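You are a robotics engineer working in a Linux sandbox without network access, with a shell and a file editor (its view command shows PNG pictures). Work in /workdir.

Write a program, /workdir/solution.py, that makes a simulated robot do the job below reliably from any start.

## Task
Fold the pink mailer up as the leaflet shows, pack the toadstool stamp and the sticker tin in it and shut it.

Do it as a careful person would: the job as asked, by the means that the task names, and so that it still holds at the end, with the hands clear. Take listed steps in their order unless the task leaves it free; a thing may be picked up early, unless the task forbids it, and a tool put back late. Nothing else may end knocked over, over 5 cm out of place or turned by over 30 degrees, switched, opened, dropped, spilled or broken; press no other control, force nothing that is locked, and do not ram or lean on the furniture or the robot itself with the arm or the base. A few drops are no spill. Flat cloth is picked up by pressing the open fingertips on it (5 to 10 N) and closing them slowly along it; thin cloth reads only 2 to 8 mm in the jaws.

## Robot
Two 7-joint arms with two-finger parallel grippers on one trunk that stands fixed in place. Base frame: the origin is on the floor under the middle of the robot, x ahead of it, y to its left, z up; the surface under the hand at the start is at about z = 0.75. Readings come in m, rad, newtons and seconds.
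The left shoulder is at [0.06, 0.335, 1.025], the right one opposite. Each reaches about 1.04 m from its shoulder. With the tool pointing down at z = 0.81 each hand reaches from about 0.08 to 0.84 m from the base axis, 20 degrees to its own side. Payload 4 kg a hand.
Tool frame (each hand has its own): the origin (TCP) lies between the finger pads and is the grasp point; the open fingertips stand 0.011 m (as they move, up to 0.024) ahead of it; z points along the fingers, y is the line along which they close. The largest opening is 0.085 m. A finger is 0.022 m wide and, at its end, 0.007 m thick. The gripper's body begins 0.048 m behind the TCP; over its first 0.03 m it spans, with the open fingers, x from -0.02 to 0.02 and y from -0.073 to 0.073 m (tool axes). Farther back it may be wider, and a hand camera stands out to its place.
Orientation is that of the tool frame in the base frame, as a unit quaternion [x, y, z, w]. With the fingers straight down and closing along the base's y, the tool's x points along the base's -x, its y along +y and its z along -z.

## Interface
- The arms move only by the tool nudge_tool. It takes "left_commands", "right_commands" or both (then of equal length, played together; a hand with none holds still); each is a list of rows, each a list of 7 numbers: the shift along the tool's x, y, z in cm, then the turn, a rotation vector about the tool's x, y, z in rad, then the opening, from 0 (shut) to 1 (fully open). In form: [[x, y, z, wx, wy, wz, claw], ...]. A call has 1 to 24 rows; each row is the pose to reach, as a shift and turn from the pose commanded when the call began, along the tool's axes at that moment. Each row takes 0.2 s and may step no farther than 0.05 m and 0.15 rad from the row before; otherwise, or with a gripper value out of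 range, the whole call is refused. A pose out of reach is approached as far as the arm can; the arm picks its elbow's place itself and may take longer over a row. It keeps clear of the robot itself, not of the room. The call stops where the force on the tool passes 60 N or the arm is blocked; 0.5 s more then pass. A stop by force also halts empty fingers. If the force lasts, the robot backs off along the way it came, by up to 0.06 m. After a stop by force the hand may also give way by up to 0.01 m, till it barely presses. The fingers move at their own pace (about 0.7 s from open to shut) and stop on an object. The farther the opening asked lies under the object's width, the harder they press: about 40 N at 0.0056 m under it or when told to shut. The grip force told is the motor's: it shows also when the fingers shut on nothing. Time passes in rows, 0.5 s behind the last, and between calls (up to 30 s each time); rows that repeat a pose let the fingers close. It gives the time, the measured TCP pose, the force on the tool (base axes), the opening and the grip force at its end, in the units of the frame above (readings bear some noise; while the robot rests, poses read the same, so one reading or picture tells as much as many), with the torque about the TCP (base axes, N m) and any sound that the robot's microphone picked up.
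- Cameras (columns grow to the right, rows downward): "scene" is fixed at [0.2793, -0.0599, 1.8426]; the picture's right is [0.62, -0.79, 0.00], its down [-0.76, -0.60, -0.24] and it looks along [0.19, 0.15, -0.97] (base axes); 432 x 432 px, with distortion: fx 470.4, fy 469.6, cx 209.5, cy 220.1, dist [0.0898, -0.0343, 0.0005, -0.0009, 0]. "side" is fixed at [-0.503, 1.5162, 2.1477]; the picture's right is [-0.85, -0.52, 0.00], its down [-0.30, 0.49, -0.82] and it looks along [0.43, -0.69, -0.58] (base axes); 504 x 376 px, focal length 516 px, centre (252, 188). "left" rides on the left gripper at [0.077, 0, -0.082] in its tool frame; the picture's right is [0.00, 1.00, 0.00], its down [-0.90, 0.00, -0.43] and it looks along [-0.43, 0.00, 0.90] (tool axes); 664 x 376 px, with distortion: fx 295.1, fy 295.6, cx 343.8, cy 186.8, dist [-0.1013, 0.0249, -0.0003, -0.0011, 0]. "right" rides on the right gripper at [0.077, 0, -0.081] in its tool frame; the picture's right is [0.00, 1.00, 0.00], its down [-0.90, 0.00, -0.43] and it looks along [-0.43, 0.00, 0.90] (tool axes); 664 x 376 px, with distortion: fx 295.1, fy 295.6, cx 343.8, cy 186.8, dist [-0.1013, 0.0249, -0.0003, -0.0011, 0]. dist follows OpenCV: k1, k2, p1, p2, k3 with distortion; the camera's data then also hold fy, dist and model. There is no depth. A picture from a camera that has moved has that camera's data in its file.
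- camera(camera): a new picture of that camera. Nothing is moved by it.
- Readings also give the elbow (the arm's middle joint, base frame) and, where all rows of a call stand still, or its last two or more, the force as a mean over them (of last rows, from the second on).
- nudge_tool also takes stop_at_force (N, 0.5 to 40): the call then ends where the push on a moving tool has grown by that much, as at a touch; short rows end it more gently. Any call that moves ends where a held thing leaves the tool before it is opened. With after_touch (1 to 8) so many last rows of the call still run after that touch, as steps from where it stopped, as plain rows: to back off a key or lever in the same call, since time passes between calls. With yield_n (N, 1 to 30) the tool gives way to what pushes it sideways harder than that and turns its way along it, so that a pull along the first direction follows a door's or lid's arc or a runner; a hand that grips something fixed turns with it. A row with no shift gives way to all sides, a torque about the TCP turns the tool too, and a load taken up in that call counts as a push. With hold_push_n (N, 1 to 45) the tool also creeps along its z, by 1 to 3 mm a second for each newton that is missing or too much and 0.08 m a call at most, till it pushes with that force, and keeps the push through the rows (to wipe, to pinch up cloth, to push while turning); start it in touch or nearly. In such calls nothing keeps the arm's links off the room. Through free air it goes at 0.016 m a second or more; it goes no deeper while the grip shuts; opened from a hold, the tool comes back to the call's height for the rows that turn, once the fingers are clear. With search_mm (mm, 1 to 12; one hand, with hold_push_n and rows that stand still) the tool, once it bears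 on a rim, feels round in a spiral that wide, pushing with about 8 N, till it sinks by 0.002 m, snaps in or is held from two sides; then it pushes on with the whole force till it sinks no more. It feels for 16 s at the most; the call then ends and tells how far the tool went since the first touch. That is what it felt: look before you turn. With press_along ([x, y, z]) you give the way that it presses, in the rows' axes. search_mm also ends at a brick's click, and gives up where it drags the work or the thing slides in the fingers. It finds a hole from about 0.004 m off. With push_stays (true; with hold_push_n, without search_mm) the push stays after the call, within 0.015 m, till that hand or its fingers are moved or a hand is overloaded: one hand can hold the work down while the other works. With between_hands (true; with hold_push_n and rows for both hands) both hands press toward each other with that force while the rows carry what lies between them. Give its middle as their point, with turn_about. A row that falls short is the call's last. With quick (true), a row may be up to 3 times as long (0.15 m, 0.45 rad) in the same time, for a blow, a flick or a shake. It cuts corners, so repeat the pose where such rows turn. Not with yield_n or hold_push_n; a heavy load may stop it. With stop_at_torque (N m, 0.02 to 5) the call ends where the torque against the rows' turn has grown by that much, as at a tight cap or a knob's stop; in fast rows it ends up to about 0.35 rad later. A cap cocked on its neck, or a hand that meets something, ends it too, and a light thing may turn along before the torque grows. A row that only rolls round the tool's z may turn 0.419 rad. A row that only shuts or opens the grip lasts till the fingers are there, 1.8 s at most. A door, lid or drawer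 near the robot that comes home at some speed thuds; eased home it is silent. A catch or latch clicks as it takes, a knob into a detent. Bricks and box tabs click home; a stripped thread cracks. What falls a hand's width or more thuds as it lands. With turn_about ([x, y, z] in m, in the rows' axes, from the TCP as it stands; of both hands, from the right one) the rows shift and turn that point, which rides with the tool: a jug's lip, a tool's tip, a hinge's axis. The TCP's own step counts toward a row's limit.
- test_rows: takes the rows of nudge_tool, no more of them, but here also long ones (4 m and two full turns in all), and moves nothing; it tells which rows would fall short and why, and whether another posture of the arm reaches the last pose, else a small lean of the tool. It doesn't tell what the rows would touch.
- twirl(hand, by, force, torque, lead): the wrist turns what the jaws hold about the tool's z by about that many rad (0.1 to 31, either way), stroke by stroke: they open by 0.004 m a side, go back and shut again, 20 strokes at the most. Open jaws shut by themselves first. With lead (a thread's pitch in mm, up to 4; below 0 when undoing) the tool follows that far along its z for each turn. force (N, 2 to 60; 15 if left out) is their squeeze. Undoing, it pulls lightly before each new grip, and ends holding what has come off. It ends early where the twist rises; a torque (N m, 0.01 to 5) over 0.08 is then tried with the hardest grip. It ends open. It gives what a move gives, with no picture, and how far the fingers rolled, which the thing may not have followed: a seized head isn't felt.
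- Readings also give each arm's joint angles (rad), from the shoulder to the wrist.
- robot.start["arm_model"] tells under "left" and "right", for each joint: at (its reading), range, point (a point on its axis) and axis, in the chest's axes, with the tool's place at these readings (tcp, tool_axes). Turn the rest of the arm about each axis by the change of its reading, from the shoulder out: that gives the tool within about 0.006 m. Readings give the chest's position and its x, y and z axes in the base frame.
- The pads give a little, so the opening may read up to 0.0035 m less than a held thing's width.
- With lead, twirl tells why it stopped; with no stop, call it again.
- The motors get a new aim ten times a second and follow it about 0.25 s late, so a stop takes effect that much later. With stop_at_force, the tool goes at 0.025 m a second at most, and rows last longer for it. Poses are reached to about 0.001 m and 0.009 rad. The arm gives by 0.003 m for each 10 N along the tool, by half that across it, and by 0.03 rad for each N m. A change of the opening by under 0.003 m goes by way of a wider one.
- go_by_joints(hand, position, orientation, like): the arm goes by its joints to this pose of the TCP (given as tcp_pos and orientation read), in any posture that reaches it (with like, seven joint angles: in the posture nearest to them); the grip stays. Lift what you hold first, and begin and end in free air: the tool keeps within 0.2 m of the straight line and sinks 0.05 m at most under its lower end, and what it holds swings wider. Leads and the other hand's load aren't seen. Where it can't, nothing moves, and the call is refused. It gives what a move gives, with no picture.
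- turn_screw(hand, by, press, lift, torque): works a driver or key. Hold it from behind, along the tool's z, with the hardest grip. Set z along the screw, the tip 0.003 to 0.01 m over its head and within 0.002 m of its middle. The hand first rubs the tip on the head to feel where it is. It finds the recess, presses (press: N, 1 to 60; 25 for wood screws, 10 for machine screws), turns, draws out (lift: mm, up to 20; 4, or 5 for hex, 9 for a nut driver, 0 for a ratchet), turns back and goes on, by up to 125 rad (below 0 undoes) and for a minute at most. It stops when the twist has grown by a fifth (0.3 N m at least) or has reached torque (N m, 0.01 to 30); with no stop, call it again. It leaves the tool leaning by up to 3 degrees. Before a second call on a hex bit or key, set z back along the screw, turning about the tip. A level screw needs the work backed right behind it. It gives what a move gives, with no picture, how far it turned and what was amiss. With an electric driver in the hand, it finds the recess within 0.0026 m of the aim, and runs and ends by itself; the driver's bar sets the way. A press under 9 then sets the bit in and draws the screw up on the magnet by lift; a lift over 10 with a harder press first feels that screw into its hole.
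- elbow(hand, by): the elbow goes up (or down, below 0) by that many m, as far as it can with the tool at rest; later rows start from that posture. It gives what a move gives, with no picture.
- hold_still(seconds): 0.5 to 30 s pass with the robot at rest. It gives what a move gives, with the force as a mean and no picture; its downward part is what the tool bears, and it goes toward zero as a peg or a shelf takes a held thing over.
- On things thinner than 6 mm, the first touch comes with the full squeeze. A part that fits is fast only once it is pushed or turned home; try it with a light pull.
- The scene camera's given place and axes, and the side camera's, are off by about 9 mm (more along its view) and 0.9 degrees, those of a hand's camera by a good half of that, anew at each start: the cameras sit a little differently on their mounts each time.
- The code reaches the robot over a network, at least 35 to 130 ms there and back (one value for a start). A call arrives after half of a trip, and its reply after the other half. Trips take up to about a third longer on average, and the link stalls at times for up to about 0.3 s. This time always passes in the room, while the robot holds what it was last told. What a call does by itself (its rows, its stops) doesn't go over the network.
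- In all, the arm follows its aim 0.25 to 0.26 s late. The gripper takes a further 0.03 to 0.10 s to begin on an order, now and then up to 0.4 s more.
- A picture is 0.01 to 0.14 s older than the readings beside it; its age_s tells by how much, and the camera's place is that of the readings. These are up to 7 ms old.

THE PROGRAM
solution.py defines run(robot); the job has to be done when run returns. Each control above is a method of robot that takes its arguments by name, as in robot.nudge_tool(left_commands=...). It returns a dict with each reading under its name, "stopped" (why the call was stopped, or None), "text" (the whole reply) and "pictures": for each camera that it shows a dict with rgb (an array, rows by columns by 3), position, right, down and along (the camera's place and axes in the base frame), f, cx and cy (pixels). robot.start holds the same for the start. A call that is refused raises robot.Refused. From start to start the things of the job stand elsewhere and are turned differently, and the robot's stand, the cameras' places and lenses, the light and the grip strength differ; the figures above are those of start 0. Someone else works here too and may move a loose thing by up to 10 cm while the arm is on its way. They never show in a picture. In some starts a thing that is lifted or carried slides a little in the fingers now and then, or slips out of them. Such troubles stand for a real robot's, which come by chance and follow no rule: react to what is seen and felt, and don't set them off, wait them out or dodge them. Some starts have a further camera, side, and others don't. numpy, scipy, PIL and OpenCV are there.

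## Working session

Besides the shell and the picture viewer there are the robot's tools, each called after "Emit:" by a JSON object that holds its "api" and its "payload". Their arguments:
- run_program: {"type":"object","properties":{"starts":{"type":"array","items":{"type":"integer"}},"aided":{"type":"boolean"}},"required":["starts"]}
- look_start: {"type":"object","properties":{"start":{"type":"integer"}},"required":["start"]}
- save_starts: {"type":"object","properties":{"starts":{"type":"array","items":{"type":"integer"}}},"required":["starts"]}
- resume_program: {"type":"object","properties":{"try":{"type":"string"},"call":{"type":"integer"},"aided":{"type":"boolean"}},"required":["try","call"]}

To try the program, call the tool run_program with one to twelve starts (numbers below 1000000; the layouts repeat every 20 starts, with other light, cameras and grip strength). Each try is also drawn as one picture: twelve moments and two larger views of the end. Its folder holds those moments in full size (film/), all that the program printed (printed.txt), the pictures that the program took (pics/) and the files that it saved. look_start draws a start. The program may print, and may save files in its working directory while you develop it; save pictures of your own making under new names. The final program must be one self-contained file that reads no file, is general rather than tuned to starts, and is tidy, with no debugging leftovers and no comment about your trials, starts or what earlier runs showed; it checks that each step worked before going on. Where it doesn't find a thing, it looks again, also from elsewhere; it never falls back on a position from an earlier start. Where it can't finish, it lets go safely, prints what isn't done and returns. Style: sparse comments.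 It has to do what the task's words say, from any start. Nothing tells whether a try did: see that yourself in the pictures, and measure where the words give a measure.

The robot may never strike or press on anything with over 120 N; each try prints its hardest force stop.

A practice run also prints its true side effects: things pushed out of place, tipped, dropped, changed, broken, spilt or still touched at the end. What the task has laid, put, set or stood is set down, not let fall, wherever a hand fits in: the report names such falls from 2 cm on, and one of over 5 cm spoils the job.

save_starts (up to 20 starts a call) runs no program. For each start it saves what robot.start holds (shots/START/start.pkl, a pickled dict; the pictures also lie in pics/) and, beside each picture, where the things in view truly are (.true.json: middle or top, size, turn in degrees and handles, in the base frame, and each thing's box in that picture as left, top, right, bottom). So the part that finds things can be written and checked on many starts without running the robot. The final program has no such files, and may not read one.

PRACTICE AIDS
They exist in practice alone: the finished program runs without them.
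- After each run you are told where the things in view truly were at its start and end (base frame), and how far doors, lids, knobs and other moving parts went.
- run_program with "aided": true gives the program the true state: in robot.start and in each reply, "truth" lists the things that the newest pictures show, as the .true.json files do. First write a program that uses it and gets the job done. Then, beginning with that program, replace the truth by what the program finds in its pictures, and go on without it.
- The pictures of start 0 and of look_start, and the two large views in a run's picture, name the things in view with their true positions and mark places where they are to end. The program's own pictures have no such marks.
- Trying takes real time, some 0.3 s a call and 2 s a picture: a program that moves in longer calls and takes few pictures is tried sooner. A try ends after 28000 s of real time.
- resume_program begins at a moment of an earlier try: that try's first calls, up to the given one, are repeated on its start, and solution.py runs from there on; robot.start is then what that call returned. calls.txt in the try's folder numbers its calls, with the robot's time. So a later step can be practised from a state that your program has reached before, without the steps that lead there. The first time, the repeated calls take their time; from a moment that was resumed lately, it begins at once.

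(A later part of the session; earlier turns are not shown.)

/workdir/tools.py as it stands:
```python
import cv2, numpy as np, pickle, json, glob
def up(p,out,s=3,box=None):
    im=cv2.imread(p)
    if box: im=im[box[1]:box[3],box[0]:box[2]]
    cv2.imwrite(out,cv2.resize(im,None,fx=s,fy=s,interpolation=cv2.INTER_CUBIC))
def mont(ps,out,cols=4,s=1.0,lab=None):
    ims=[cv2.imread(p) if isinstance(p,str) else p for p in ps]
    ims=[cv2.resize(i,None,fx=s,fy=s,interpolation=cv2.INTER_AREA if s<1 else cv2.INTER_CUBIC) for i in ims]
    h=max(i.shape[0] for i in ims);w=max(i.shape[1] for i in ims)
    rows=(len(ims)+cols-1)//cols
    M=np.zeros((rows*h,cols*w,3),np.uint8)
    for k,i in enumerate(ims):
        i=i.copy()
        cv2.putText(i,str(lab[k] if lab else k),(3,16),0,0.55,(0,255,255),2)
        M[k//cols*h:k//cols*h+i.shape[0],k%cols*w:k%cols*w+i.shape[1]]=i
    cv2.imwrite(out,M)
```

```bash
cd /workdir; cat > lib0.py <<'E'
import time
import numpy as np, cv2
from scipy.spatial.transform import Rotation as Rot, Slerp
np.set_printoptions(precision=4, suppress=True, linewidth=160)
DOWN = np.diag([-1.0, 1.0, -1.0])
def rz(a): return Rot.from_euler('z', a, degrees=True).as_matrix()
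def rx(a): return Rot.from_euler('x', a, degrees=True).as_matrix()
def ry(a): return Rot.from_euler('y', a, degrees=True).as_matrix()
class Bot:
    def __init__(s, robot):
        s.r = robot; s.last = robot.start; s.cmd = {}; s.claw = {}
        for h in ('left', 'right'):
            s.sync(h); s.claw[h] = min(1.0, robot.start[h + '_grip_width'] / 0.085)
    def pose(s, h):
        return np.array(s.last[h + '_tcp_pos']), Rot.from_quat(s.last[h + '_orientation']).as_matrix()
    def sync(s, h): s.cmd[h] = s.pose(h)
    def play(s, tracks, **kw):
        n = max(len(t) for t in tracks.values())
        for i in range(0, n, 24):
            args = {}
            m = min(24, n - i)
            for h, t in tracks.items():
                t = t + [t[-1]] * (n - len(t))
                p0, R0 = s.cmd[h]
                args[h + '_commands'] = [[*map(float, R0.T @ (p - p0) * 100), *map(float, Rot.from_matrix(R0.T @ R).as_rotvec()), float(c)] for p, R, c in t[i:i + m]]
                s.cmd[h] = t[i + m - 1][:2]; s.claw[h] = t[i + m - 1][2]
            t0 = time.time()
            s.last = s.r.nudge_tool(**args, **kw)
            if s.last['stopped']:
                print('stopped:', s.last['stopped'])
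                for h in tracks: s.sync(h)
                break
        return s.last
    def line(s, h, p=None, R=None, c=None, step=0.04, start=None, n=None):
        p0, R0, c0 = start or (*s.cmd[h], s.claw[h])
        p = p0 if p is None else np.array(p, float); R = R0 if R is None else R; c = c0 if c is None else c
        w = Rot.from_matrix(R0.T @ R).as_rotvec()
        n = n or max(1, int(np.ceil(max(np.linalg.norm(p - p0) / step, np.linalg.norm(w) / 0.14))))
        return [(p0 + (p - p0) * k / n, R0 @ Rot.from_rotvec(w * k / n).as_matrix(), c) for k in range(1, n + 1)]
    def go(s, h, p=None, R=None, c=None, step=0.04, **kw):
        return s.play({h: s.line(h, p, R, c, step)}, **kw)
E
cat > exp.py <<'E'
def run(robot):
    b = Bot(robot)
    t=time.time()
    r = b.play({'left': b.line('left', [0.50, 0.10, 1.05], ry(-45) @ DOWN), 'right': b.line('right', [0.45, -0.3, 1.0], c=0)})
    print(time.time()-t, r['text'], list(r), list(r['pictures']))
    print(r.get('truth'))
    r = b.go('left', [0.55, 0.0, 1.02], ry(-35) @ DOWN @ rz(0))
    t=time.time()
    r = robot.camera(camera='left')
    print(time.time()-t, r['text'], list(r), list(r['pictures']))
    b.go('left', [0.40, 0.25, 0.95], DOWN)
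    b.go('left', [0.40, 0.15, 0.90], rz(-90) @ ry(-65) @ DOWN)
    b.go('right', [0.40, -0.02, 0.88], rz(90) @ DOWN)
    robot.camera(camera='left')
    b.go('right', R=rz(0) @ DOWN)
    robot.camera(camera='left')
    b.go('right', R=rz(90) @ DOWN, c=1)
    robot.camera(camera='left')
    print(dir(robot))
E
cat lib0.py exp.py > solution.py
```

```text
(no output)
```

Emit:
{"api": "run_program", "payload": {"starts": [5], "aided": true}}

```text
start 5: the program ran to its end; ended at 20 s after 11 calls; force stops 0; side effects: none; picture: runs/002_start5/film.png
truly, at the start (base frame, m): pink mailer middle [0.426, -0.031, 0.751], turned -92.0 degrees; toadstool stamp middle [0.508, 0.376, 0.759], turned -102.0 degrees; pink mailer inside top [0.43, -0.031, 0.753], turned -92.0 degrees; sticker tin middle [0.428, -0.413, 0.758], turned -43.0 degrees; pink mailer right inner wall middle [0.419, -0.214, 0.751], turned to 0.0 degrees (shut 90.0, open 0.0); pink mailer left inner wall middle [0.433, 0.152, 0.751], turned to 0.0 degrees (shut 90.0, open 0.0); pink mailer left back ear middle [0.512, 0.074, 0.751], turned to 0.0 degrees (shut 90.0, open 0.0); pink mailer left wall top middle [0.432, 0.12, 0.751], turned to 0.0 degrees (shut 90.0, open 0.0); pink mailer right wall top middle [0.42, -0.182, 0.751], turned to 0.0 degrees (shut 90.0, open 0.0); pink mailer left outer wall middle [0.431, 0.087, 0.751], turned to -0.0 degrees (shut 90.0, open 0.0); pink mailer right back ear middle [0.503, -0.142, 0.751], turned to 0.0 degrees (shut 90.0, open 0.0); pink mailer left lid wing middle [0.595, 0.061, 0.751], turned to 0.0 degrees (shut 90.0, open 0.0); pink mailer right outer wall middle [0.421, -0.149, 0.751], turned to -0.0 degrees (shut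 90.0, open 0.0); pink mailer right lid wing middle [0.587, -0.136, 0.751], turned to 0.0 degrees (shut 90.0, open 0.0); pink mailer right front ear middle [0.34, -0.136, 0.751], turned to -0.0 degrees (shut 90.0, open 0.0); pink mailer left front ear middle [0.349, 0.081, 0.751], turned to -0.0 degrees (shut 90.0, open 0.0)
truly, at the end (base frame, m): pink mailer middle [0.426, -0.031, 0.751], turned -92.0 degrees; toadstool stamp middle [0.508, 0.376, 0.759], turned -102.0 degrees; pink mailer inside top [0.43, -0.031, 0.753], turned -92.0 degrees; sticker tin middle [0.428, -0.413, 0.758], turned -43.0 degrees; pink mailer front wall middle [0.343, -0.027, 0.751], turned to 0.0 degrees (shut 90.0, open 0.0); pink mailer left inner wall middle [0.433, 0.152, 0.751], turned to 0.0 degrees (shut 90.0, open 0.0); pink mailer back wall middle [0.509, -0.034, 0.751], turned to -0.0 degrees (shut 90.0, open 0.0); pink mailer left outer wall middle [0.431, 0.087, 0.751], turned to -0.0 degrees (shut 90.0, open 0.0); pink mailer left wall top middle [0.432, 0.12, 0.751], turned to 0.0 degrees (shut 90.0, open 0.0); pink mailer left front ear middle [0.349, 0.081, 0.751], turned to -0.0 degrees (shut 90.0, open 0.0); pink mailer right outer wall middle [0.421, -0.149, 0.751], turned to -0.0 degrees (shut 90.0, open 0.0); pink mailer right front ear middle [0.34, -0.136, 0.751], turned to -0.0 degrees (shut 90.0, open 0.0); pink mailer left back ear middle [0.512, 0.074, 0.751], turned to 0.0 degrees (shut 90.0, open 0.0); pink mailer right back ear middle [0.503, -0.142, 0.751], turned to 0.0 degrees (shut 90.0, open 0.0); pink mailer right wall top middle [0.42, -0.182, 0.751], turned to 0.0 degrees (shut 90.0, open 0.0); pink mailer lid middle [0.59, -0.037, 0.751], turned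 to -0.0 degrees (shut 90.0, open 0.0)
truly, parts that move: pink mailer right inner wall turns from 90 (shut) to 0 (open) degrees: 0 at the start, 0 to 0 on the way, 0 at the end; pink mailer left inner wall turns from 90 (shut) to 0 (open) degrees: 0 at the start, 0 to 0 on the way, 0 at the end; pink mailer left back ear turns from 90 (shut) to 0 (open) degrees: 0 at the start, 0 to 0 on the way, 0 at the end; pink mailer left wall top turns from 90 (shut) to 0 (open) degrees: 0 at the start, 0 to 0 on the way, 0 at the end; pink mailer right wall top turns from 90 (shut) to 0 (open) degrees: 0 at the start, 0 to 0 on the way, 0 at the end; pink mailer left outer wall turns from 90 (shut) to 0 (open) degrees: -0 at the start, -0 to -0 on the way, -0 at the end; pink mailer right back ear turns from 90 (shut) to 0 (open) degrees: 0 at the start, 0 to 0 on the way, 0 at the end; pink mailer left lid wing turns from 90 (shut) to 0 (open) degrees: 0 at the start, 0 to 0 on the way, 0 at the end
, -0.16, 0.751]], 'moves': 'turns', 'axis': [-1.0, 0.04, 0.0], 'pivot': [0.506, -0.119, 0.751], 'now': 0.0, 'shut_open': [90.0, 0.0]}, {'name': 'pink mailer left back ear', 'centre': [0.512, 0.074, 0.751], 'handles': [[0.509, 0.092, 0.751]], 'moves': 'turns', 'axis': [1.0, -0.04, 0.0], 'pivot': [0.513, 0.051, 0.751], 'now': 0.0, 'shut_open': [90.0, 0.0]}, {'name': 'pink mailer left outer wall', 'centre': [0.431, 0.087, 0.751], 'moves': 'turns', 'axis': [1.0, -0.04, 0.0], 'pivot': [0.43, 0.057, 0.751], 'now': -0.0, 'shut_open': [90.0, 0.0]}, {'name': 'pink mailer left wall top', 'centre': [0.432, 0.12, 0.751], 'moves': 'turns', 'axis': [1.0, -0.04, 0.0], 'pivot': [0.432, 0.116, 0.751], 'now': 0.0, 'shut_open': [90.0, 0.0]}, {'name': 'pink mailer left inner wall', 'centre': [0.433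, 0.152, 0.751], 'handles': [[0.434, 0.173, 0.751]], 'moves': 'turns', 'axis': [1.0, -0.04, 0.0], 'pivot': [0.432, 0.123, 0.751], 'now': 0.0, 'shut_open': [90.0, 0.0]}, {'name': 'pink mailer left lid wing', 'centre': [0.595, 0.061, 0.751], 'handles': [[0.606, 0.081, 0.751]], 'moves': 'turns', 'axis': [1.0, -0.04, 0.0], 'pivot': [0.592, 0.04, 0.751], 'now': 0.0, 'shut_open': [90.0, 0.0]}, {'name': 'pink mailer right front ear', 'centre': [0.34, -0.136, 0.751], 'handles': [[0.343, -0.154, 0.751]], 'moves': 'turns', 'axis': [-1.0, 0.04, 0.0], 'pivot': [0.339, -0.112, 0.751], 'now': -0.0, 'shut_open': [90.0, 0.0]}, {'name': 'pink mailer right lid wing', 'centre': [0.587, -0.136, 0.751], 'handles': [[0.597, -0.157, 0.751]], 'moves': 'turns', 'axis': [-1.0, 0.04, 0.0], 'pivot': [0.586, -0.114, 0.751], 'now': 0.0, 'shut_open': [90.0, 0.0]}, {'name': 'pink mailer back wall', 'centre': [0.509, -0.034, 0.751], 'moves': 'turns', 'axis': [-0.04, -1.0, 0.0], 'pivot': [0.479, -0.033, 0.751], 'now': -0.0, 'shut_open': [90.0, 0.0]}]
1.1661725044250488 taken ['stopped', 'text', 'taken', 'truth', 'pictures'] ['left']
stopped: stopped in row 13 (left hand): the arm was blocked (upper arm on something outside); the commanded pose is now the measured one
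['Refused', '__class__', '__delattr__', '__dict__', '__dir__', '__doc__', '__eq__', '__firstlineno__', '__format__', '__ge__', '__getattr__', '__getattribute__', '__getstate__', '__gt__', '__hash__', '__init__', '__init_subclass__', '__le__', '__lt__', '__module__', '__ne__', '__new__', '__reduce__', '__reduce_ex__', '__repr__', '__setattr__', '__sizeof__', '__static_attributes__', '__str__', '__subclasshook__', '__weakref__', '_answer', '_n', 'start']
```

```bash
cd /workdir; ls -R runs/002_start5 | head -60; cat runs/002_start5/calls.txt | cut -c1-250; cut -c1-400 runs/002_start5/printed.txt | head -40
```

```text
runs/002_start5:
calls.txt
film
film.png
pics
printed.txt
solution.py

runs/002_start5/film:
00_0s.png
01_0s.png
02_6s.png
03_6s.png
04_6s.png
05_14s.png
06_14s.png
07_20s.png
08_20s.png
09_20s.png
10_20s.png
11_20s.png

runs/002_start5/pics:
000_left.json
000_left.png
000_right.json
000_right.png
000_scene.json
000_scene.png
000_side.json
000_side.png
003_left.json
003_left.png
009_left.json
009_left.png
011_left.json
011_left.png
014_left.json
014_left.png
1 2.1 s nudge_tool
2 3.4 s nudge_tool
3 3.5 s camera
4 6.0 s nudge_tool
5 10.3 s nudge_tool
6 13.5 s nudge_tool
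7 13.6 s camera
8 16.6 s nudge_tool
9 16.7 s camera
10 19.8 s nudge_tool
11 19.9 s camera
1.5315632820129395 time: 2.1
left_tcp_pos: [0.5, 0.0994, 1.0493]
left_orientation: [0.0, 0.924, -0.001, 0.383]
left_force: [0.2, -0.2, 0.2]
left_wrist_torque: [-0.02, 0.01, -0.01]
left_grip_width: 0.0852
left_grip_force: 0.0
left_joint angles: [0.473, 0.155, -0.372, 2.009, 1.077, 0.696, 1.553]
left_elbow: [0.1197, 0.3061, 1.4409]
right_tcp_pos: [0.4512, -0.2993, 0.9994]
right_orientation: [-0.001, 1.0, -0.002, -0.001]
right_force: [-0.3, 0.2, -0.2]
right_wrist_torque: [-0.03, -0.01, 0.0]
right_grip_width: 0.0002
right_grip_force: 23.8
right_joint angles: [-0.757, 0.56, -1.297, 1.7, 0.559, 1.319, 2.494]
right_elbow: [0.212, -0.4872, 1.3847]
left joints allow a turn about the tool's z of: [1.571, -4.712]
right joints allow a turn about the tool's z of: [6.109, -1.222]
chest position: [0.0, 0.0001, 1.0248]
chest axes: [[1.0, 0.0, 0.0], [0.0, 1.0, 0.0], [0.0, 0.0, 1.0]] ['stopped', 'text', 'time', 'left_tcp_pos', 'left_orientation', 'left_force', 'left_wrist_torque', 'left_grip_width', 'left_grip_force', 'left_joint angles', 'left_elbow', 'right_tcp_pos', 'right_orientation', 'right_force', 'right_wrist_torque', 'right_grip_width', 'right_grip_force', 'right_joint angles', 'right_elbow', "left joints
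[{'name': 'pink mailer', 'centre': [0.426, -0.031, 0.751], 'size': [0.176, 0.107, 0.003], 'yaw': -92.0, 'tilt': 0, 'foot_top_z': [0.75, 0.753]}, {'name': 'toadstool stamp', 'centre': [0.508, 0.376, 0.759], 'size': [0.052, 0.04, 0.018], 'yaw': -102.0, 'tilt': 0, 'foot_top_z': [0.75, 0.768]}, {'name': 'pink mailer inside', 'top': [0.43, -0.031, 0.753], 'size': [0.132, 0.08], 'yaw': -92.0}, {'name': 
1.1661725044250488 taken ['stopped', 'text', 'taken', 'truth', 'pictures'] ['left']
stopped: stopped in row 13 (left hand): the arm was blocked (upper arm on something outside); the commanded pose is now the measured one
['Refused', '__class__', '__delattr__', '__dict__', '__dir__', '__doc__', '__eq__', '__firstlineno__', '__format__', '__ge__', '__getattr__', '__getattribute__', '__getstate__', '__gt__', '__hash__', '__init__', '__init_subclass__', '__le__', '__lt__', '__module__', '__ne__', '__new__', '__reduce__', '__reduce_ex__', '__repr__', '__setattr__', '__sizeof__', '__static_attributes__', '__str__', '__s
```

View /workdir/runs/002_start5/film.png

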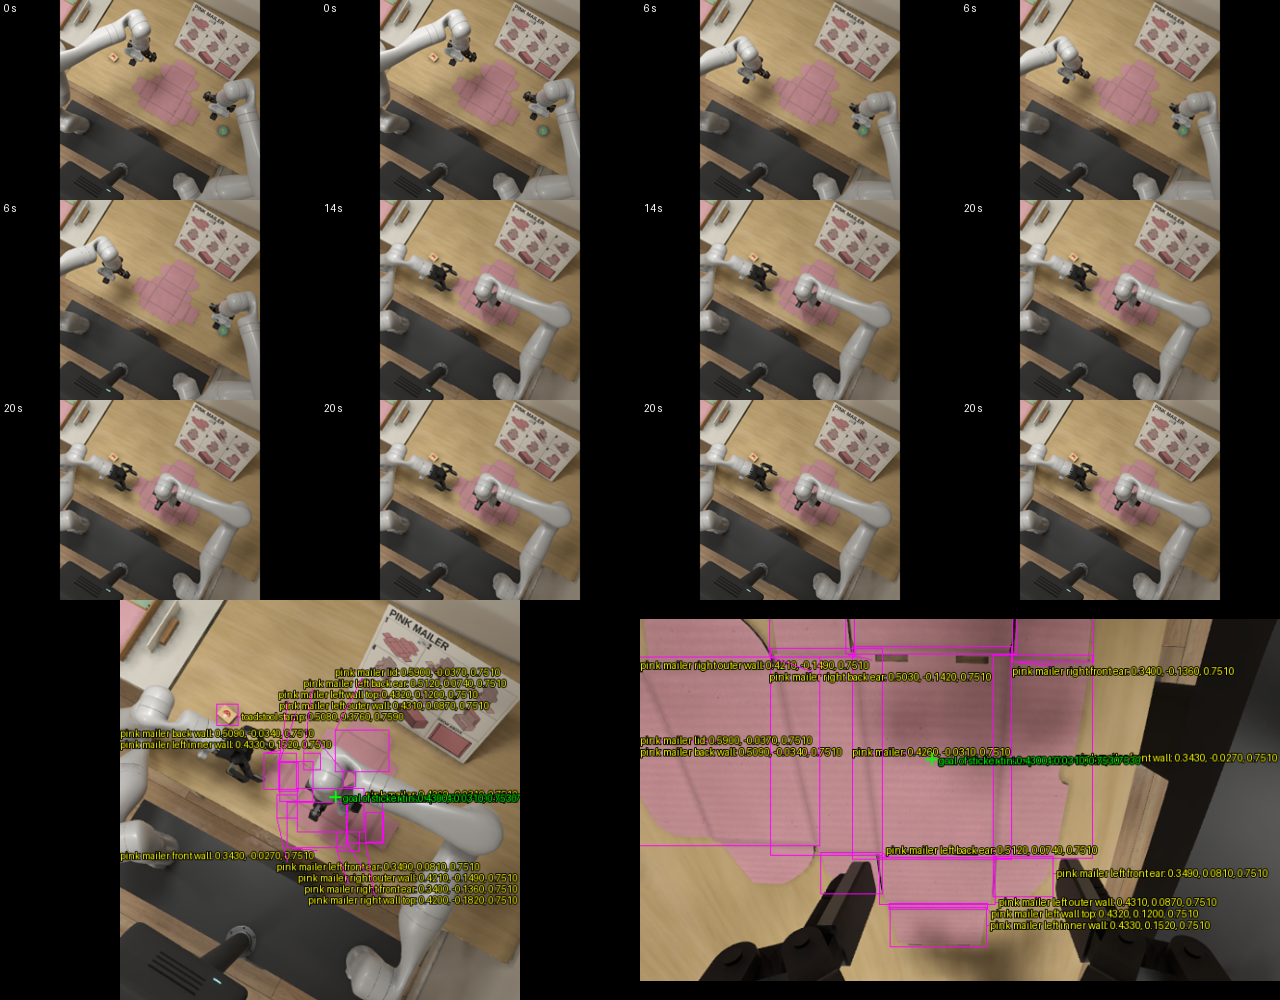

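```bash
cd /workdir; python3 -c "
from tools import *
d='runs/002_start5/pics/'
im=cv2.imread(d+'003_left.png')[::-1,::-1].copy()
cv2.imwrite('v/a.png',cv2.resize(im,None,fx=2.4,fy=2.4,interpolation=cv2.INTER_CUBIC))
mont([cv2.imread(d+f'{k}_left.png')[::-1,::-1].copy() for k in ('009','011','014')],'v/b.png',2,1.2)
"
```

```text
(no output)
```

View /workdir/v/a.png

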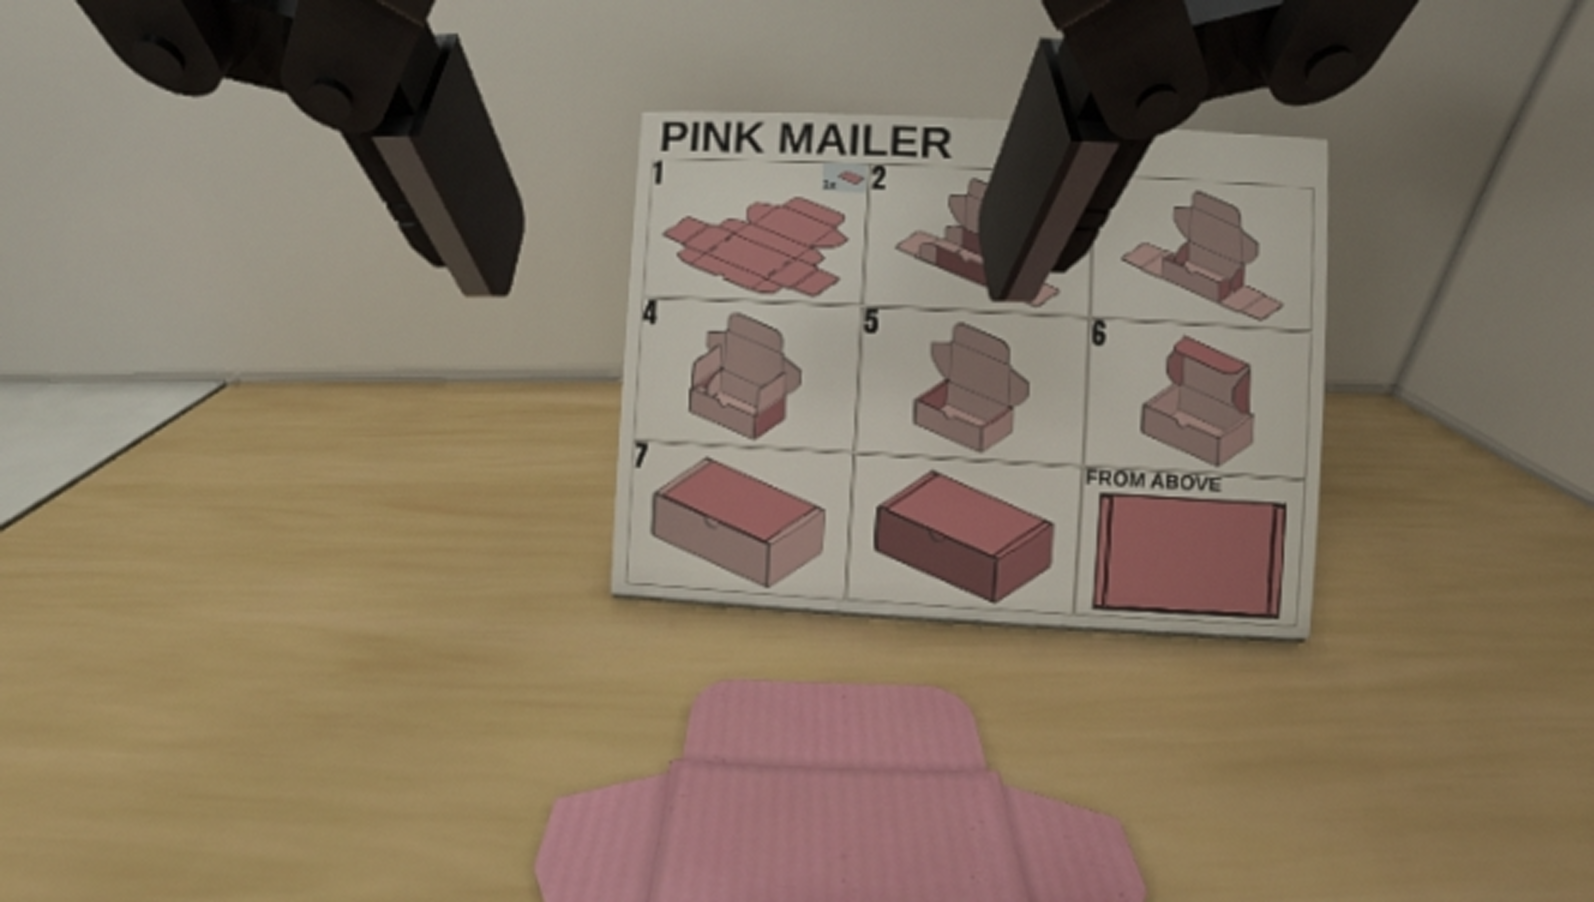

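View /workdir/v/b.png

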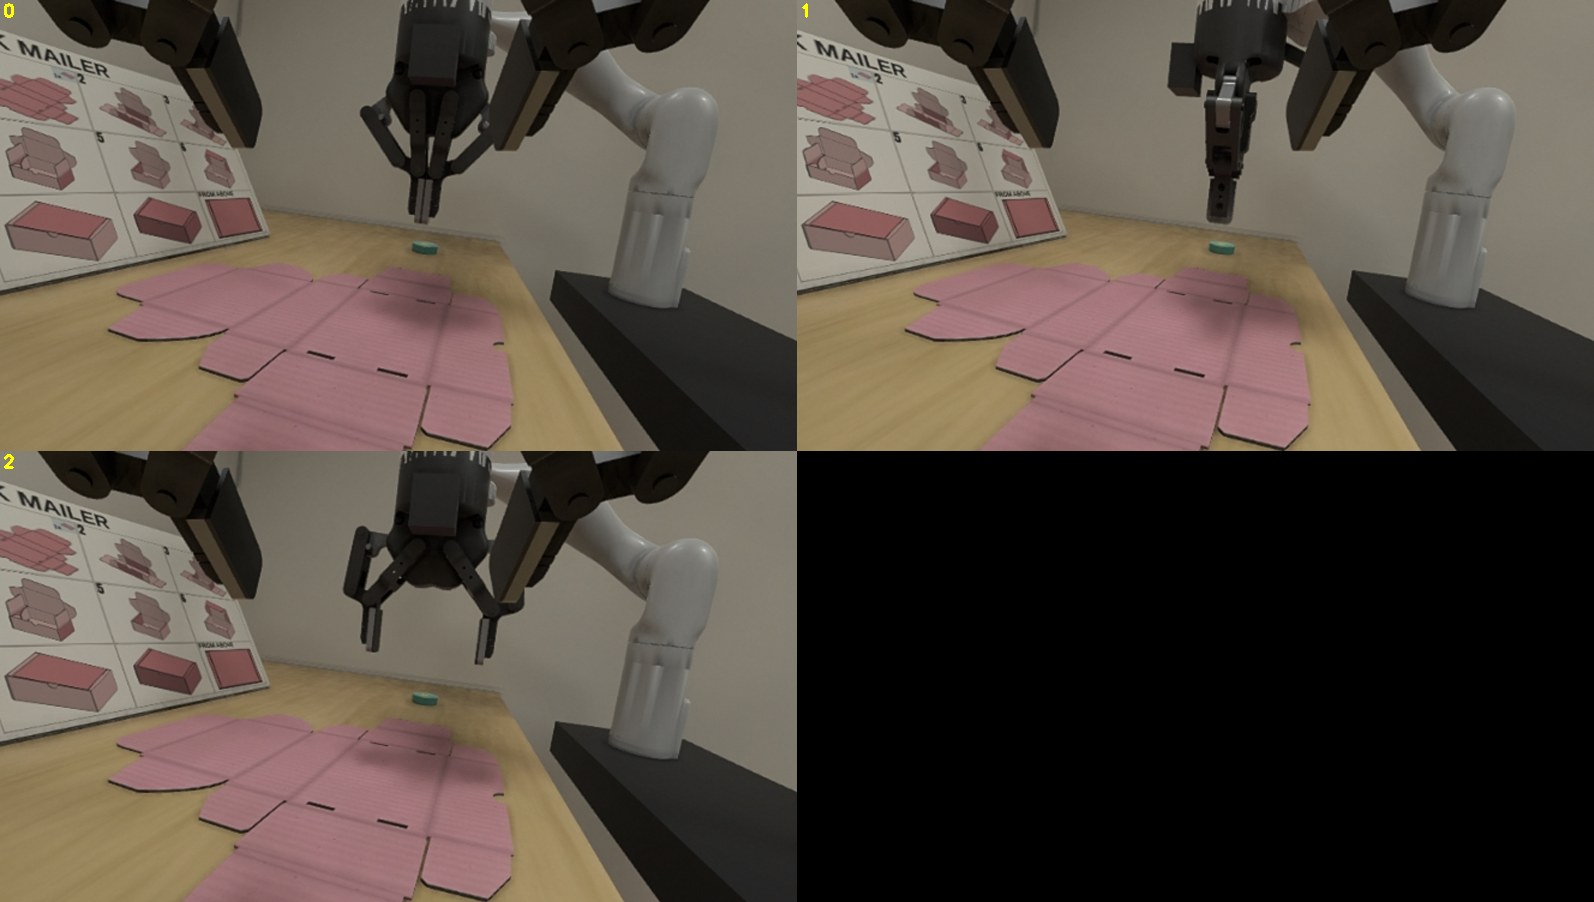

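```bash
cd /workdir; cat >> lib0.py <<'E'
def tip_len(c):
    y = 0.037 - 0.0854 * (1 - c) / 2
    return 0.011 + np.sqrt(0.0575 ** 2 - y * y) - 0.044
TR = {}
def truth(r):
    for t in r.get('truth', []): TR[t['name'].replace('pink mailer ', '')] = t
    return {t['name'].replace('pink mailer ', ''): t for t in r.get('truth', [])}
def angles(r):
    T = truth(r)
    m = T.get('pink mailer')
    return (f"{m['centre']} {m['yaw']} t{m['tilt']} " if m else '') + ' '.join(f"{''.join(w[0] for w in k.split())}={t['now']:.0f}" for k, t in sorted(T.items()) if 'now' in t and abs(t['now']) > 0.4)
class Frame:
    def __init__(s, o, yaw): s.o = np.array([o[0], o[1], 0.75]); s.R = rz(yaw); s.yaw = yaw
    def p(s, u, v, w): return s.o + s.R @ np.array([u, v, w]) / 1000
    def loc(s, p): return s.R.T @ (np.array(p) - s.o) * 1000
def true_frame(r):
    m = truth(r)['pink mailer']
    return Frame(m['centre'], m['yaw'])
E
cat > exp.py <<'E'
def run(robot):
    b = Bot(robot); F = true_frame(robot.start)
    L = tip_len(0)
    def tcp(q, R): return F.p(*q) - R[:, 2] * L
    def rep(tag, h='left'):
        r = b.last; p, R = b.pose(h)
        print(tag, r['time'], 'tip', F.loc(p + R[:, 2] * L).round(1), 'F', (F.R.T @ r[h + '_force']).round(1), 'Fr', (F.R.T @ r['right_force']).round(1), angles(r))
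    Rr = F.R @ ry(30) @ rz(180) @ DOWN
    Rl = F.R @ ry(-10) @ rz(90) @ DOWN
    b.play({'right': b.line('right', tcp((65, 20, 30), Rr), Rr, 0), 'left': b.line('left', tcp((-40, -130, 60), Rl), Rl, 0)})
    print(list(b.last)); rep('pre'); rep('pre', 'right')
    b.go('right', tcp((65, 20, 0), Rr), stop_at_force=8); print(b.last['text'][:200]); rep('hold', 'right')
    p, R = b.cmd['right']
    b.go('right', p - [0, 0, 0.002]); rep('hold', 'right')
    robot.camera(camera='scene')
    Rl = F.R @ rz(90) @ DOWN
    b.go('left', tcp((-40, -130, 8), Rl), Rl); rep('low')
    b.go('left', tcp((-40, -130, -3), Rl), stop_at_force=3); rep('table')
    z = F.loc(b.pose('left')[0])[2] - L * 1000 + 0.8
    b.go('left', tcp((-40, -130, z), Rl)); rep('up')
    b.go('left', tcp((-40, -115, z), Rl), stop_at_force=3); rep('edge')
    robot.camera(camera='left')
    v = F.loc(b.pose('left')[0])[1]
    r0 = -53.6 - v
    for a in (3, 6, 10, 15, 20, 30):
        t = np.radians(a)
        b.go('left', tcp((-40, -53.6 - 11 - (r0 - 11 - 0.5) * np.cos(t), z + 59 * np.sin(t)), Rl)); rep(a)
    robot.camera(camera='left')
E
cat lib0.py exp.py > solution.py
```

```text
(no output)
```

Emit:
{"api": "run_program", "payload": {"starts": [5], "aided": true}}

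```text
start 5: the program ran to its end; ended at 16 s after 16 calls; force stops 0; side effects: none; picture: runs/003_start5/film.png
truly, at the start (base frame, m): pink mailer middle [0.426, -0.031, 0.751], turned -92.0 degrees; toadstool stamp middle [0.508, 0.376, 0.759], turned -102.0 degrees; pink mailer inside top [0.43, -0.031, 0.753], turned -92.0 degrees; sticker tin middle [0.428, -0.413, 0.758], turned -43.0 degrees; pink mailer right inner wall middle [0.419, -0.214, 0.751], turned to 0.0 degrees (shut 90.0, open 0.0); pink mailer left inner wall middle [0.433, 0.152, 0.751], turned to 0.0 degrees (shut 90.0, open 0.0); pink mailer left back ear middle [0.512, 0.074, 0.751], turned to 0.0 degrees (shut 90.0, open 0.0); pink mailer left wall top middle [0.432, 0.12, 0.751], turned to 0.0 degrees (shut 90.0, open 0.0); pink mailer right wall top middle [0.42, -0.182, 0.751], turned to 0.0 degrees (shut 90.0, open 0.0); pink mailer left outer wall middle [0.431, 0.087, 0.751], turned to -0.0 degrees (shut 90.0, open 0.0); pink mailer right back ear middle [0.503, -0.142, 0.751], turned to 0.0 degrees (shut 90.0, open 0.0); pink mailer left lid wing middle [0.595, 0.061, 0.751], turned to 0.0 degrees (shut 90.0, open 0.0); pink mailer right outer wall middle [0.421, -0.149, 0.751], turned to -0.0 degrees (shut 90.0, open 0.0); pink mailer right lid wing middle [0.587, -0.136, 0.751], turned to 0.0 degrees (shut 90.0, open 0.0); pink mailer right front ear middle [0.34, -0.136, 0.751], turned to -0.0 degrees (shut 90.0, open 0.0); pink mailer left front ear middle [0.349, 0.081, 0.751], turned to -0.0 degrees (shut 90.0, open 0.0)
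truly, at the end (base frame, m): pink mailer middle [0.435, -0.032, 0.752], turned -93.0 degrees; toadstool stamp middle [0.508, 0.376, 0.759], turned -102.0 degrees; pink mailer inside top [0.439, -0.032, 0.753], turned -93.0 degrees; sticker tin middle [0.428, -0.413, 0.758], turned -43.0 degrees; pink mailer right outer wall middle [0.429, -0.149, 0.752], turned to 0.0 degrees (shut 90.0, open 0.0); pink mailer front wall middle [0.353, -0.027, 0.752], turned to -0.0 degrees (shut 90.0, open 0.0); pink mailer right wall top middle [0.428, -0.182, 0.752], turned to -0.0 degrees (shut 90.0, open 0.0); pink mailer right back ear middle [0.511, -0.144, 0.752], turned to 0.0 degrees (shut 90.0, open 0.0); pink mailer left front ear middle [0.359, 0.081, 0.752], turned to 0.0 degrees (shut 90.0, open 0.0); pink mailer right inner wall middle [0.426, -0.215, 0.752], turned to -0.0 degrees (shut 90.0, open 0.0); pink mailer right front ear middle [0.348, -0.136, 0.752], turned to 0.0 degrees (shut 90.0, open 0.0); pink mailer back wall middle [0.518, -0.036, 0.752], turned to 0.0 degrees (shut 90.0, open 0.0); pink mailer left outer wall middle [0.441, 0.086, 0.752], turned to -0.0 degrees (shut 90.0, open 0.0); pink mailer right lid wing middle [0.595, -0.139, 0.752], turned to 0.0 degrees (shut 90.0, open 0.0); pink mailer left wall top middle [0.443, 0.119, 0.752], turned to -0.0 degrees (shut 90.0, open 0.0); pink mailer lid middle [0.6, -0.04, 0.752], turned to 0.0 degrees (shut 90.0, open 0.0)
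truly, parts that move: pink mailer right inner wall turns from 90 (shut) to 0 (open) degrees: 0 at the start, 0 to 0 on the way, -0 at the end; pink mailer left inner wall turns from 90 (shut) to 0 (open) degrees: 0 at the start, 0 to 0 on the way, 0 at the end; pink mailer left back ear turns from 90 (shut) to 0 (open) degrees: 0 at the start, 0 to 0 on the way, 0 at the end; pink mailer left wall top turns from 90 (shut) to 0 (open) degrees: 0 at the start, 0 to 0 on the way, -0 at the end; pink mailer right wall top turns from 90 (shut) to 0 (open) degrees: 0 at the start, 0 to 0 on the way, -0 at the end; pink mailer left outer wall turns from 90 (shut) to 0 (open) degrees: -0 at the start, -0 to -0 on the way, -0 at the end; pink mailer right back ear turns from 90 (shut) to 0 (open) degrees: 0 at the start, 0 to 0 on the way, 0 at the end; pink mailer left lid wing turns from 90 (shut) to 0 (open) degrees: 0 at the start, 0 to 0 on the way, 0 at the end
['stopped', 'text', 'time', 'left_tcp_pos', 'left_orientation', 'left_force', 'left_wrist_torque', 'left_grip_width', 'left_grip_force', 'left_joint angles', 'left_elbow', 'right_tcp_pos', 'right_orientation', 'right_force', 'right_wrist_torque', 'right_grip_width', 'right_grip_force', 'right_joint angles', 'right_elbow', 'right hand out of reach, approached as far as the arm can', "left joints allow a turn about the tool's z of", "right joints allow a turn about the tool's z of", 'chest position', 'chest axes', 'truth', 'pictures']
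pre 3.9 tip [ -38.7 -130.3   60.6] F [0.1 0.1 0.1] Fr [ 0.2  0.2 -0.8] [0.426, -0.031, 0.751] -92.0 t0 
pre 3.9 tip [76.6 24.6 46.1] F [ 0.2  0.2 -0.8] Fr [ 0.2  0.2 -0.8] [0.426, -0.031, 0.751] -92.0 t0 
time: 5.0
left_tcp_pos: [0.2971, 0.0164, 0.8345]
left_orientation: [0.019, 0.996, -0.087, 0.0]
left_force: [-0.1, 0.3, -0.4]
left_wrist_torque: [0.02, -0.01, 0.0]
left_grip_width: 0.0
left_grip_force:
hold 5.0 tip [79.2 24.1 34.4] F [-0.1  0.4 -1.1] Fr [-0.1  0.4 -1.1] [0.426, -0.031, 0.751] -92.0 t0 
hold 5.9 tip [79.4 23.2 32. ] F [ 0.4  0.4 -0.5] Fr [ 0.4  0.4 -0.5] [0.426, -0.031, 0.751] -92.0 t0 
low 7.0 tip [ -39.  -129.9    8.2] F [-0.9 -0.3 -0.6] Fr [-0.5 -0.  -1. ] [0.426, -0.031, 0.751] -92.0 t0 
stopped: stopped in row 1 (left hand): the force on the tool changed by as much as was asked; the commanded pose now lies on the row's line, as far along as the tool got
table 8.4 tip [ -39.1 -129.9   -0.3] F [ 0.1 -0.3 -0.2] Fr [ 0.2  0.1 -0.2] [0.426, -0.031, 0.751] -92.0 t0 
up 9.2 tip [ -40.3 -130.2   -0.4] F [-0.   0.6  0.6] Fr [-0.5  0.1  0. ] [0.426, -0.031, 0.751] -92.0 t0 
edge 10.4 tip [ -40.3 -114.3   -0.3] F [-0.5  0.5  0.1] Fr [-0.2 -0.1 -0.1] [0.435, -0.032, 0.752] -93.0 t0 
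3 11.4 tip [ -40.2 -113.1    3.3] F [ 0.4  0.1 -0.9] Fr [ 0.4 -0.8  0.3] [0.435, -0.032, 0.752] -93.0 t0 
6 12.2 tip [ -40.  -112.9    6.2] F [0.2 0.1 0.1] Fr [-0.1  0.6  0.2] [0.435, -0.032, 0.752] -93.0 t0 
10 13.1 tip [ -40.9 -112.2   10.3] F [0.5 0.6 0.1] Fr [ 0.2 -0.1  0. ] [0.435, -0.032, 0.752] -93.0 t0 
15 13.9 tip [ -40.5 -111.2   15.5] F [-0.2 -0.1  0.4] Fr [ 1.3 -0.5  0. ] [0.435, -0.032, 0.752] -93.0 t0 
20 14.8 tip [ -40.2 -110.4   20.2] F [ 0.7 -0.4  0.2] Fr [-0.5 -0.4  0. ] [0.435, -0.032, 0.752] -93.0 t0 
30 15.6 tip [ -40.8 -107.    29. ] F [-0.3  0.1  1.3] Fr [ 0.  -0.1 -0.6] [0.435, -0.032, 0.752] -93.0 t0
```

```bash
cd /workdir; python3 - <<'E'
s=open('lib0.py').read()
s=s.replace("""            if s.last['stopped']:
                print('stopped:', s.last['stopped'])""","""            for k in s.last:
                if 'reach' in k or 'sound' in k or 'heard' in k: print('  !!', k, s.last[k])
            if s.last['stopped']:
                if 'as much as was asked' not in s.last['stopped']: print('stopped:', s.last['stopped'])""")
open('lib0.py','w').write(s)
s=open('exp.py').read()
s=s.replace("ry(30) @ rz(180) @ DOWN","ry(30) @ DOWN").replace("print(list(b.last)); ","").replace("print(b.last['text'][:200]); ","")
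s=s.replace("(-40, -115, z), Rl), stop_at_force=3","(-40, -115, z), Rl), stop_at_force=3")
s=s.replace("b.go('right', p - [0, 0, 0.002])","b.go('right', p - [0, 0, 0.004])")
open('exp.py','w').write(s)
E
cat lib0.py exp.py > solution.py
```

```text
(no output)
```

Emit:
{"api": "run_program", "payload": {"starts": [5], "aided": true}}

```text
start 5: the program ran to its end; ended at 16 s after 16 calls; force stops 0; side effects: mailer is still touched; picture: runs/004_start5/film.png
truly, at the start (base frame, m): pink mailer middle [0.426, -0.031, 0.751], turned -92.0 degrees; toadstool stamp middle [0.508, 0.376, 0.759], turned -102.0 degrees; pink mailer inside top [0.43, -0.031, 0.753], turned -92.0 degrees; sticker tin middle [0.428, -0.413, 0.758], turned -43.0 degrees; pink mailer right inner wall middle [0.419, -0.214, 0.751], turned to 0.0 degrees (shut 90.0, open 0.0); pink mailer left inner wall middle [0.433, 0.152, 0.751], turned to 0.0 degrees (shut 90.0, open 0.0); pink mailer left back ear middle [0.512, 0.074, 0.751], turned to 0.0 degrees (shut 90.0, open 0.0); pink mailer left wall top middle [0.432, 0.12, 0.751], turned to 0.0 degrees (shut 90.0, open 0.0); pink mailer right wall top middle [0.42, -0.182, 0.751], turned to 0.0 degrees (shut 90.0, open 0.0); pink mailer left outer wall middle [0.431, 0.087, 0.751], turned to -0.0 degrees (shut 90.0, open 0.0); pink mailer right back ear middle [0.503, -0.142, 0.751], turned to 0.0 degrees (shut 90.0, open 0.0); pink mailer left lid wing middle [0.595, 0.061, 0.751], turned to 0.0 degrees (shut 90.0, open 0.0); pink mailer right outer wall middle [0.421, -0.149, 0.751], turned to -0.0 degrees (shut 90.0, open 0.0); pink mailer right lid wing middle [0.587, -0.136, 0.751], turned to 0.0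 degrees (shut 90.0, open 0.0); pink mailer right front ear middle [0.34, -0.136, 0.751], turned to -0.0 degrees (shut 90.0, open 0.0); pink mailer left front ear middle [0.349, 0.081, 0.751], turned to -0.0 degrees (shut 90.0, open 0.0)
truly, at the end (base frame, m): pink mailer middle [0.435, -0.032, 0.751], turned -94.0 degrees; toadstool stamp middle [0.508, 0.376, 0.759], turned -102.0 degrees; pink mailer inside top [0.439, -0.032, 0.753], turned -94.0 degrees; sticker tin middle [0.428, -0.413, 0.758], turned -43.0 degrees; pink mailer right outer wall middle [0.427, -0.149, 0.752], turned to 0.0 degrees (shut 90.0, open 0.0); pink mailer front wall middle [0.352, -0.026, 0.752], turned to 0.0 degrees (shut 90.0, open 0.0); pink mailer right back ear middle [0.509, -0.145, 0.752], turned to 0.0 degrees (shut 90.0, open 0.0); pink mailer right wall top middle [0.425, -0.182, 0.752], turned to -0.0 degrees (shut 90.0, open 0.0); pink mailer left front ear middle [0.361, 0.082, 0.752], turned to 0.0 degrees (shut 90.0, open 0.0); pink mailer right front ear middle [0.346, -0.134, 0.752], turned to 0.0 degrees (shut 90.0, open 0.0); pink mailer back wall middle [0.518, -0.037, 0.751], turned to 0.0 degrees (shut 90.0, open 0.0); pink mailer right inner wall middle [0.423, -0.214, 0.752], turned to -0.0 degrees (shut 90.0, open 0.0); pink mailer left outer wall middle [0.443, 0.086, 0.752], turned to 0.0 degrees (shut 90.0, open 0.0); pink mailer right lid wing middle [0.593, -0.141, 0.752], turned to 0.0 degrees (shut 90.0, open 0.0); pink mailer left wall top middle [0.445, 0.119, 0.752], turned to -0.0 degrees (shut 90.0, open 0.0); pink mailer lid middle [0.599, -0.042, 0.751], turned to -0.0 degrees (shut 90.0, open 0.0)
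truly, parts that move: pink mailer right inner wall turns from 90 (shut) to 0 (open) degrees: 0 at the start, 0 to 0 on the way, -0 at the end; pink mailer left inner wall turns from 90 (shut) to 0 (open) degrees: 0 at the start, 0 to 0 on the way, 0 at the end; pink mailer left back ear turns from 90 (shut) to 0 (open) degrees: 0 at the start, 0 to 0 on the way, 0 at the end; pink mailer left wall top turns from 90 (shut) to 0 (open) degrees: 0 at the start, 0 to 0 on the way, -0 at the end; pink mailer right wall top turns from 90 (shut) to 0 (open) degrees: 0 at the start, 0 to 0 on the way, -0 at the end; pink mailer left outer wall turns from 90 (shut) to 0 (open) degrees: -0 at the start, -0 to -0 on the way, 0 at the end; pink mailer right back ear turns from 90 (shut) to 0 (open) degrees: 0 at the start, 0 to 0 on the way, 0 at the end; pink mailer left lid wing turns from 90 (shut) to 0 (open) degrees: 0 at the start, 0 to 0 on the way, 0 at the end
pre 3.0 tip [ -39.  -130.7   60.4] F [0.1 0.1 0.1] Fr [ 0.4  0.1 -0.7] [0.426, -0.031, 0.751] -92.0 t0 
pre 3.0 tip [65.5 20.2 28.3] F [ 0.4  0.1 -0.7] Fr [ 0.4  0.1 -0.7] [0.426, -0.031, 0.751] -92.0 t0 
hold 5.0 tip [65.6 20.1  8.1] F [0.4 0.  0.2] Fr [0.4 0.  0.2] [0.426, -0.031, 0.751] -92.0 t0 
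hold 5.8 tip [65.4 20.3  7.8] F [ 1.7 -2.5  9. ] Fr [ 1.7 -2.5  9. ] [0.426, -0.031, 0.751] -92.0 t0 
low 7.0 tip [ -39.6 -130.2    8.5] F [ 0.6 -0.1  0.2] Fr [ 0.8 -1.6  8.8] [0.426, -0.031, 0.751] -92.0 t0 
table 8.3 tip [ -39.2 -130.2   -0.2] F [-0.5 -0.4  3.6] Fr [ 0.5 -0.1  1.2] [0.426, -0.031, 0.751] -92.0 t0 
up 9.2 tip [ -40.4 -129.9   -0.2] F [ 0.6 -0.5  0.2] Fr [0.1 0.3 1.2] [0.426, -0.031, 0.751] -92.0 t0 
edge 10.4 tip [ -39.8 -114.3   -0. ] F [ 0.2  0.6 -0.8] Fr [-0.   0.1  2.1] [0.434, -0.032, 0.751] -94.0 t0 
3 11.4 tip [ -39.6 -113.5    2.2] F [ 0.  -0.3  0.6] Fr [-0.8 -0.8  1.6] [0.435, -0.032, 0.751] -94.0 t0 
6 12.2 tip [ -39.9 -113.5    6.1] F [-0.2 -0.4 -0.2] Fr [ 0.6 -1.   1.5] [0.435, -0.032, 0.751] -94.0 t0 
10 13.1 tip [ -40.2 -112.4   10.3] F [ 0.8  0.7 -0.2] Fr [-0.1 -0.3  1.3] [0.435, -0.032, 0.751] -94.0 t0 
15 13.9 tip [ -40.3 -111.6   15.1] F [0.  0.  0.2] Fr [-0.2 -0.6  1. ] [0.435, -0.032, 0.751] -94.0 t0 
20 14.7 tip [ -39.7 -110.7   20.4] F [-0.6 -0.  -0.6] Fr [ 0.9 -0.6  1.5] [0.435, -0.032, 0.751] -94.0 t0 
30 15.6 tip [ -40.6 -107.1   29.5] F [-0.4 -0.5  0.1] Fr [-0.   0.1  1.8] [0.435, -0.032, 0.751] -94.0 t0
```

```bash
cd /workdir; cat > exp.py <<'E'
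def run(robot):
    b = Bot(robot); F = true_frame(robot.start)
    L = tip_len(0)
    def tcp(q, R): return F.p(*q) - R[:, 2] * L
    def tip(h):
        p, R = b.pose(h); return F.loc(p + R[:, 2] * L)
    def rep(tag, h='left'):
        r = b.last
        print(tag, r['time'], 'tip', tip(h).round(1), 'F', (F.R.T @ r[h + '_force']).round(1), 'Fr', (F.R.T @ r['right_force']).round(1), angles(r))
    def still(h='left', n=6):
        b.play({h: [(*b.cmd[h], b.claw[h])] * n})
    Rr = F.R @ ry(30) @ DOWN
    Rl = F.R @ rz(90) @ DOWN
    b.play({'right': b.line('right', tcp((65, 20, 30), Rr), Rr, 0), 'left': b.line('left', tcp((-40, -130, 60), Rl), Rl, 0)})
    b.go('right', tcp((65, 20, 9), Rr)); rep('hold', 'right')
    b.go('right', tcp((65, 20, 2), Rr)); rep('hold', 'right')
    robot.camera(camera='scene')
    b.go('left', tcp((-40, -126, 0.7), Rl), Rl); rep('low')
    b.play({'left': [(*b.cmd['left'], 0)] * 3}, hold_push_n=4, press_along=list(map(float, Rl.T @ F.R[:, 1]))); rep('push'); print(b.last['text'][-600:])
    b.sync('left')
    t = tip('left')
    b.play({'left': b.line('left', tcp(t + [0, 0, 14], Rl), n=14)}, hold_push_n=4, press_along=list(map(float, Rl.T @ F.R[:, 1]))); rep('lift')
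    robot.camera(camera='left')
E
cat lib0.py exp.py > solution.py
```

```text
(no output)
```

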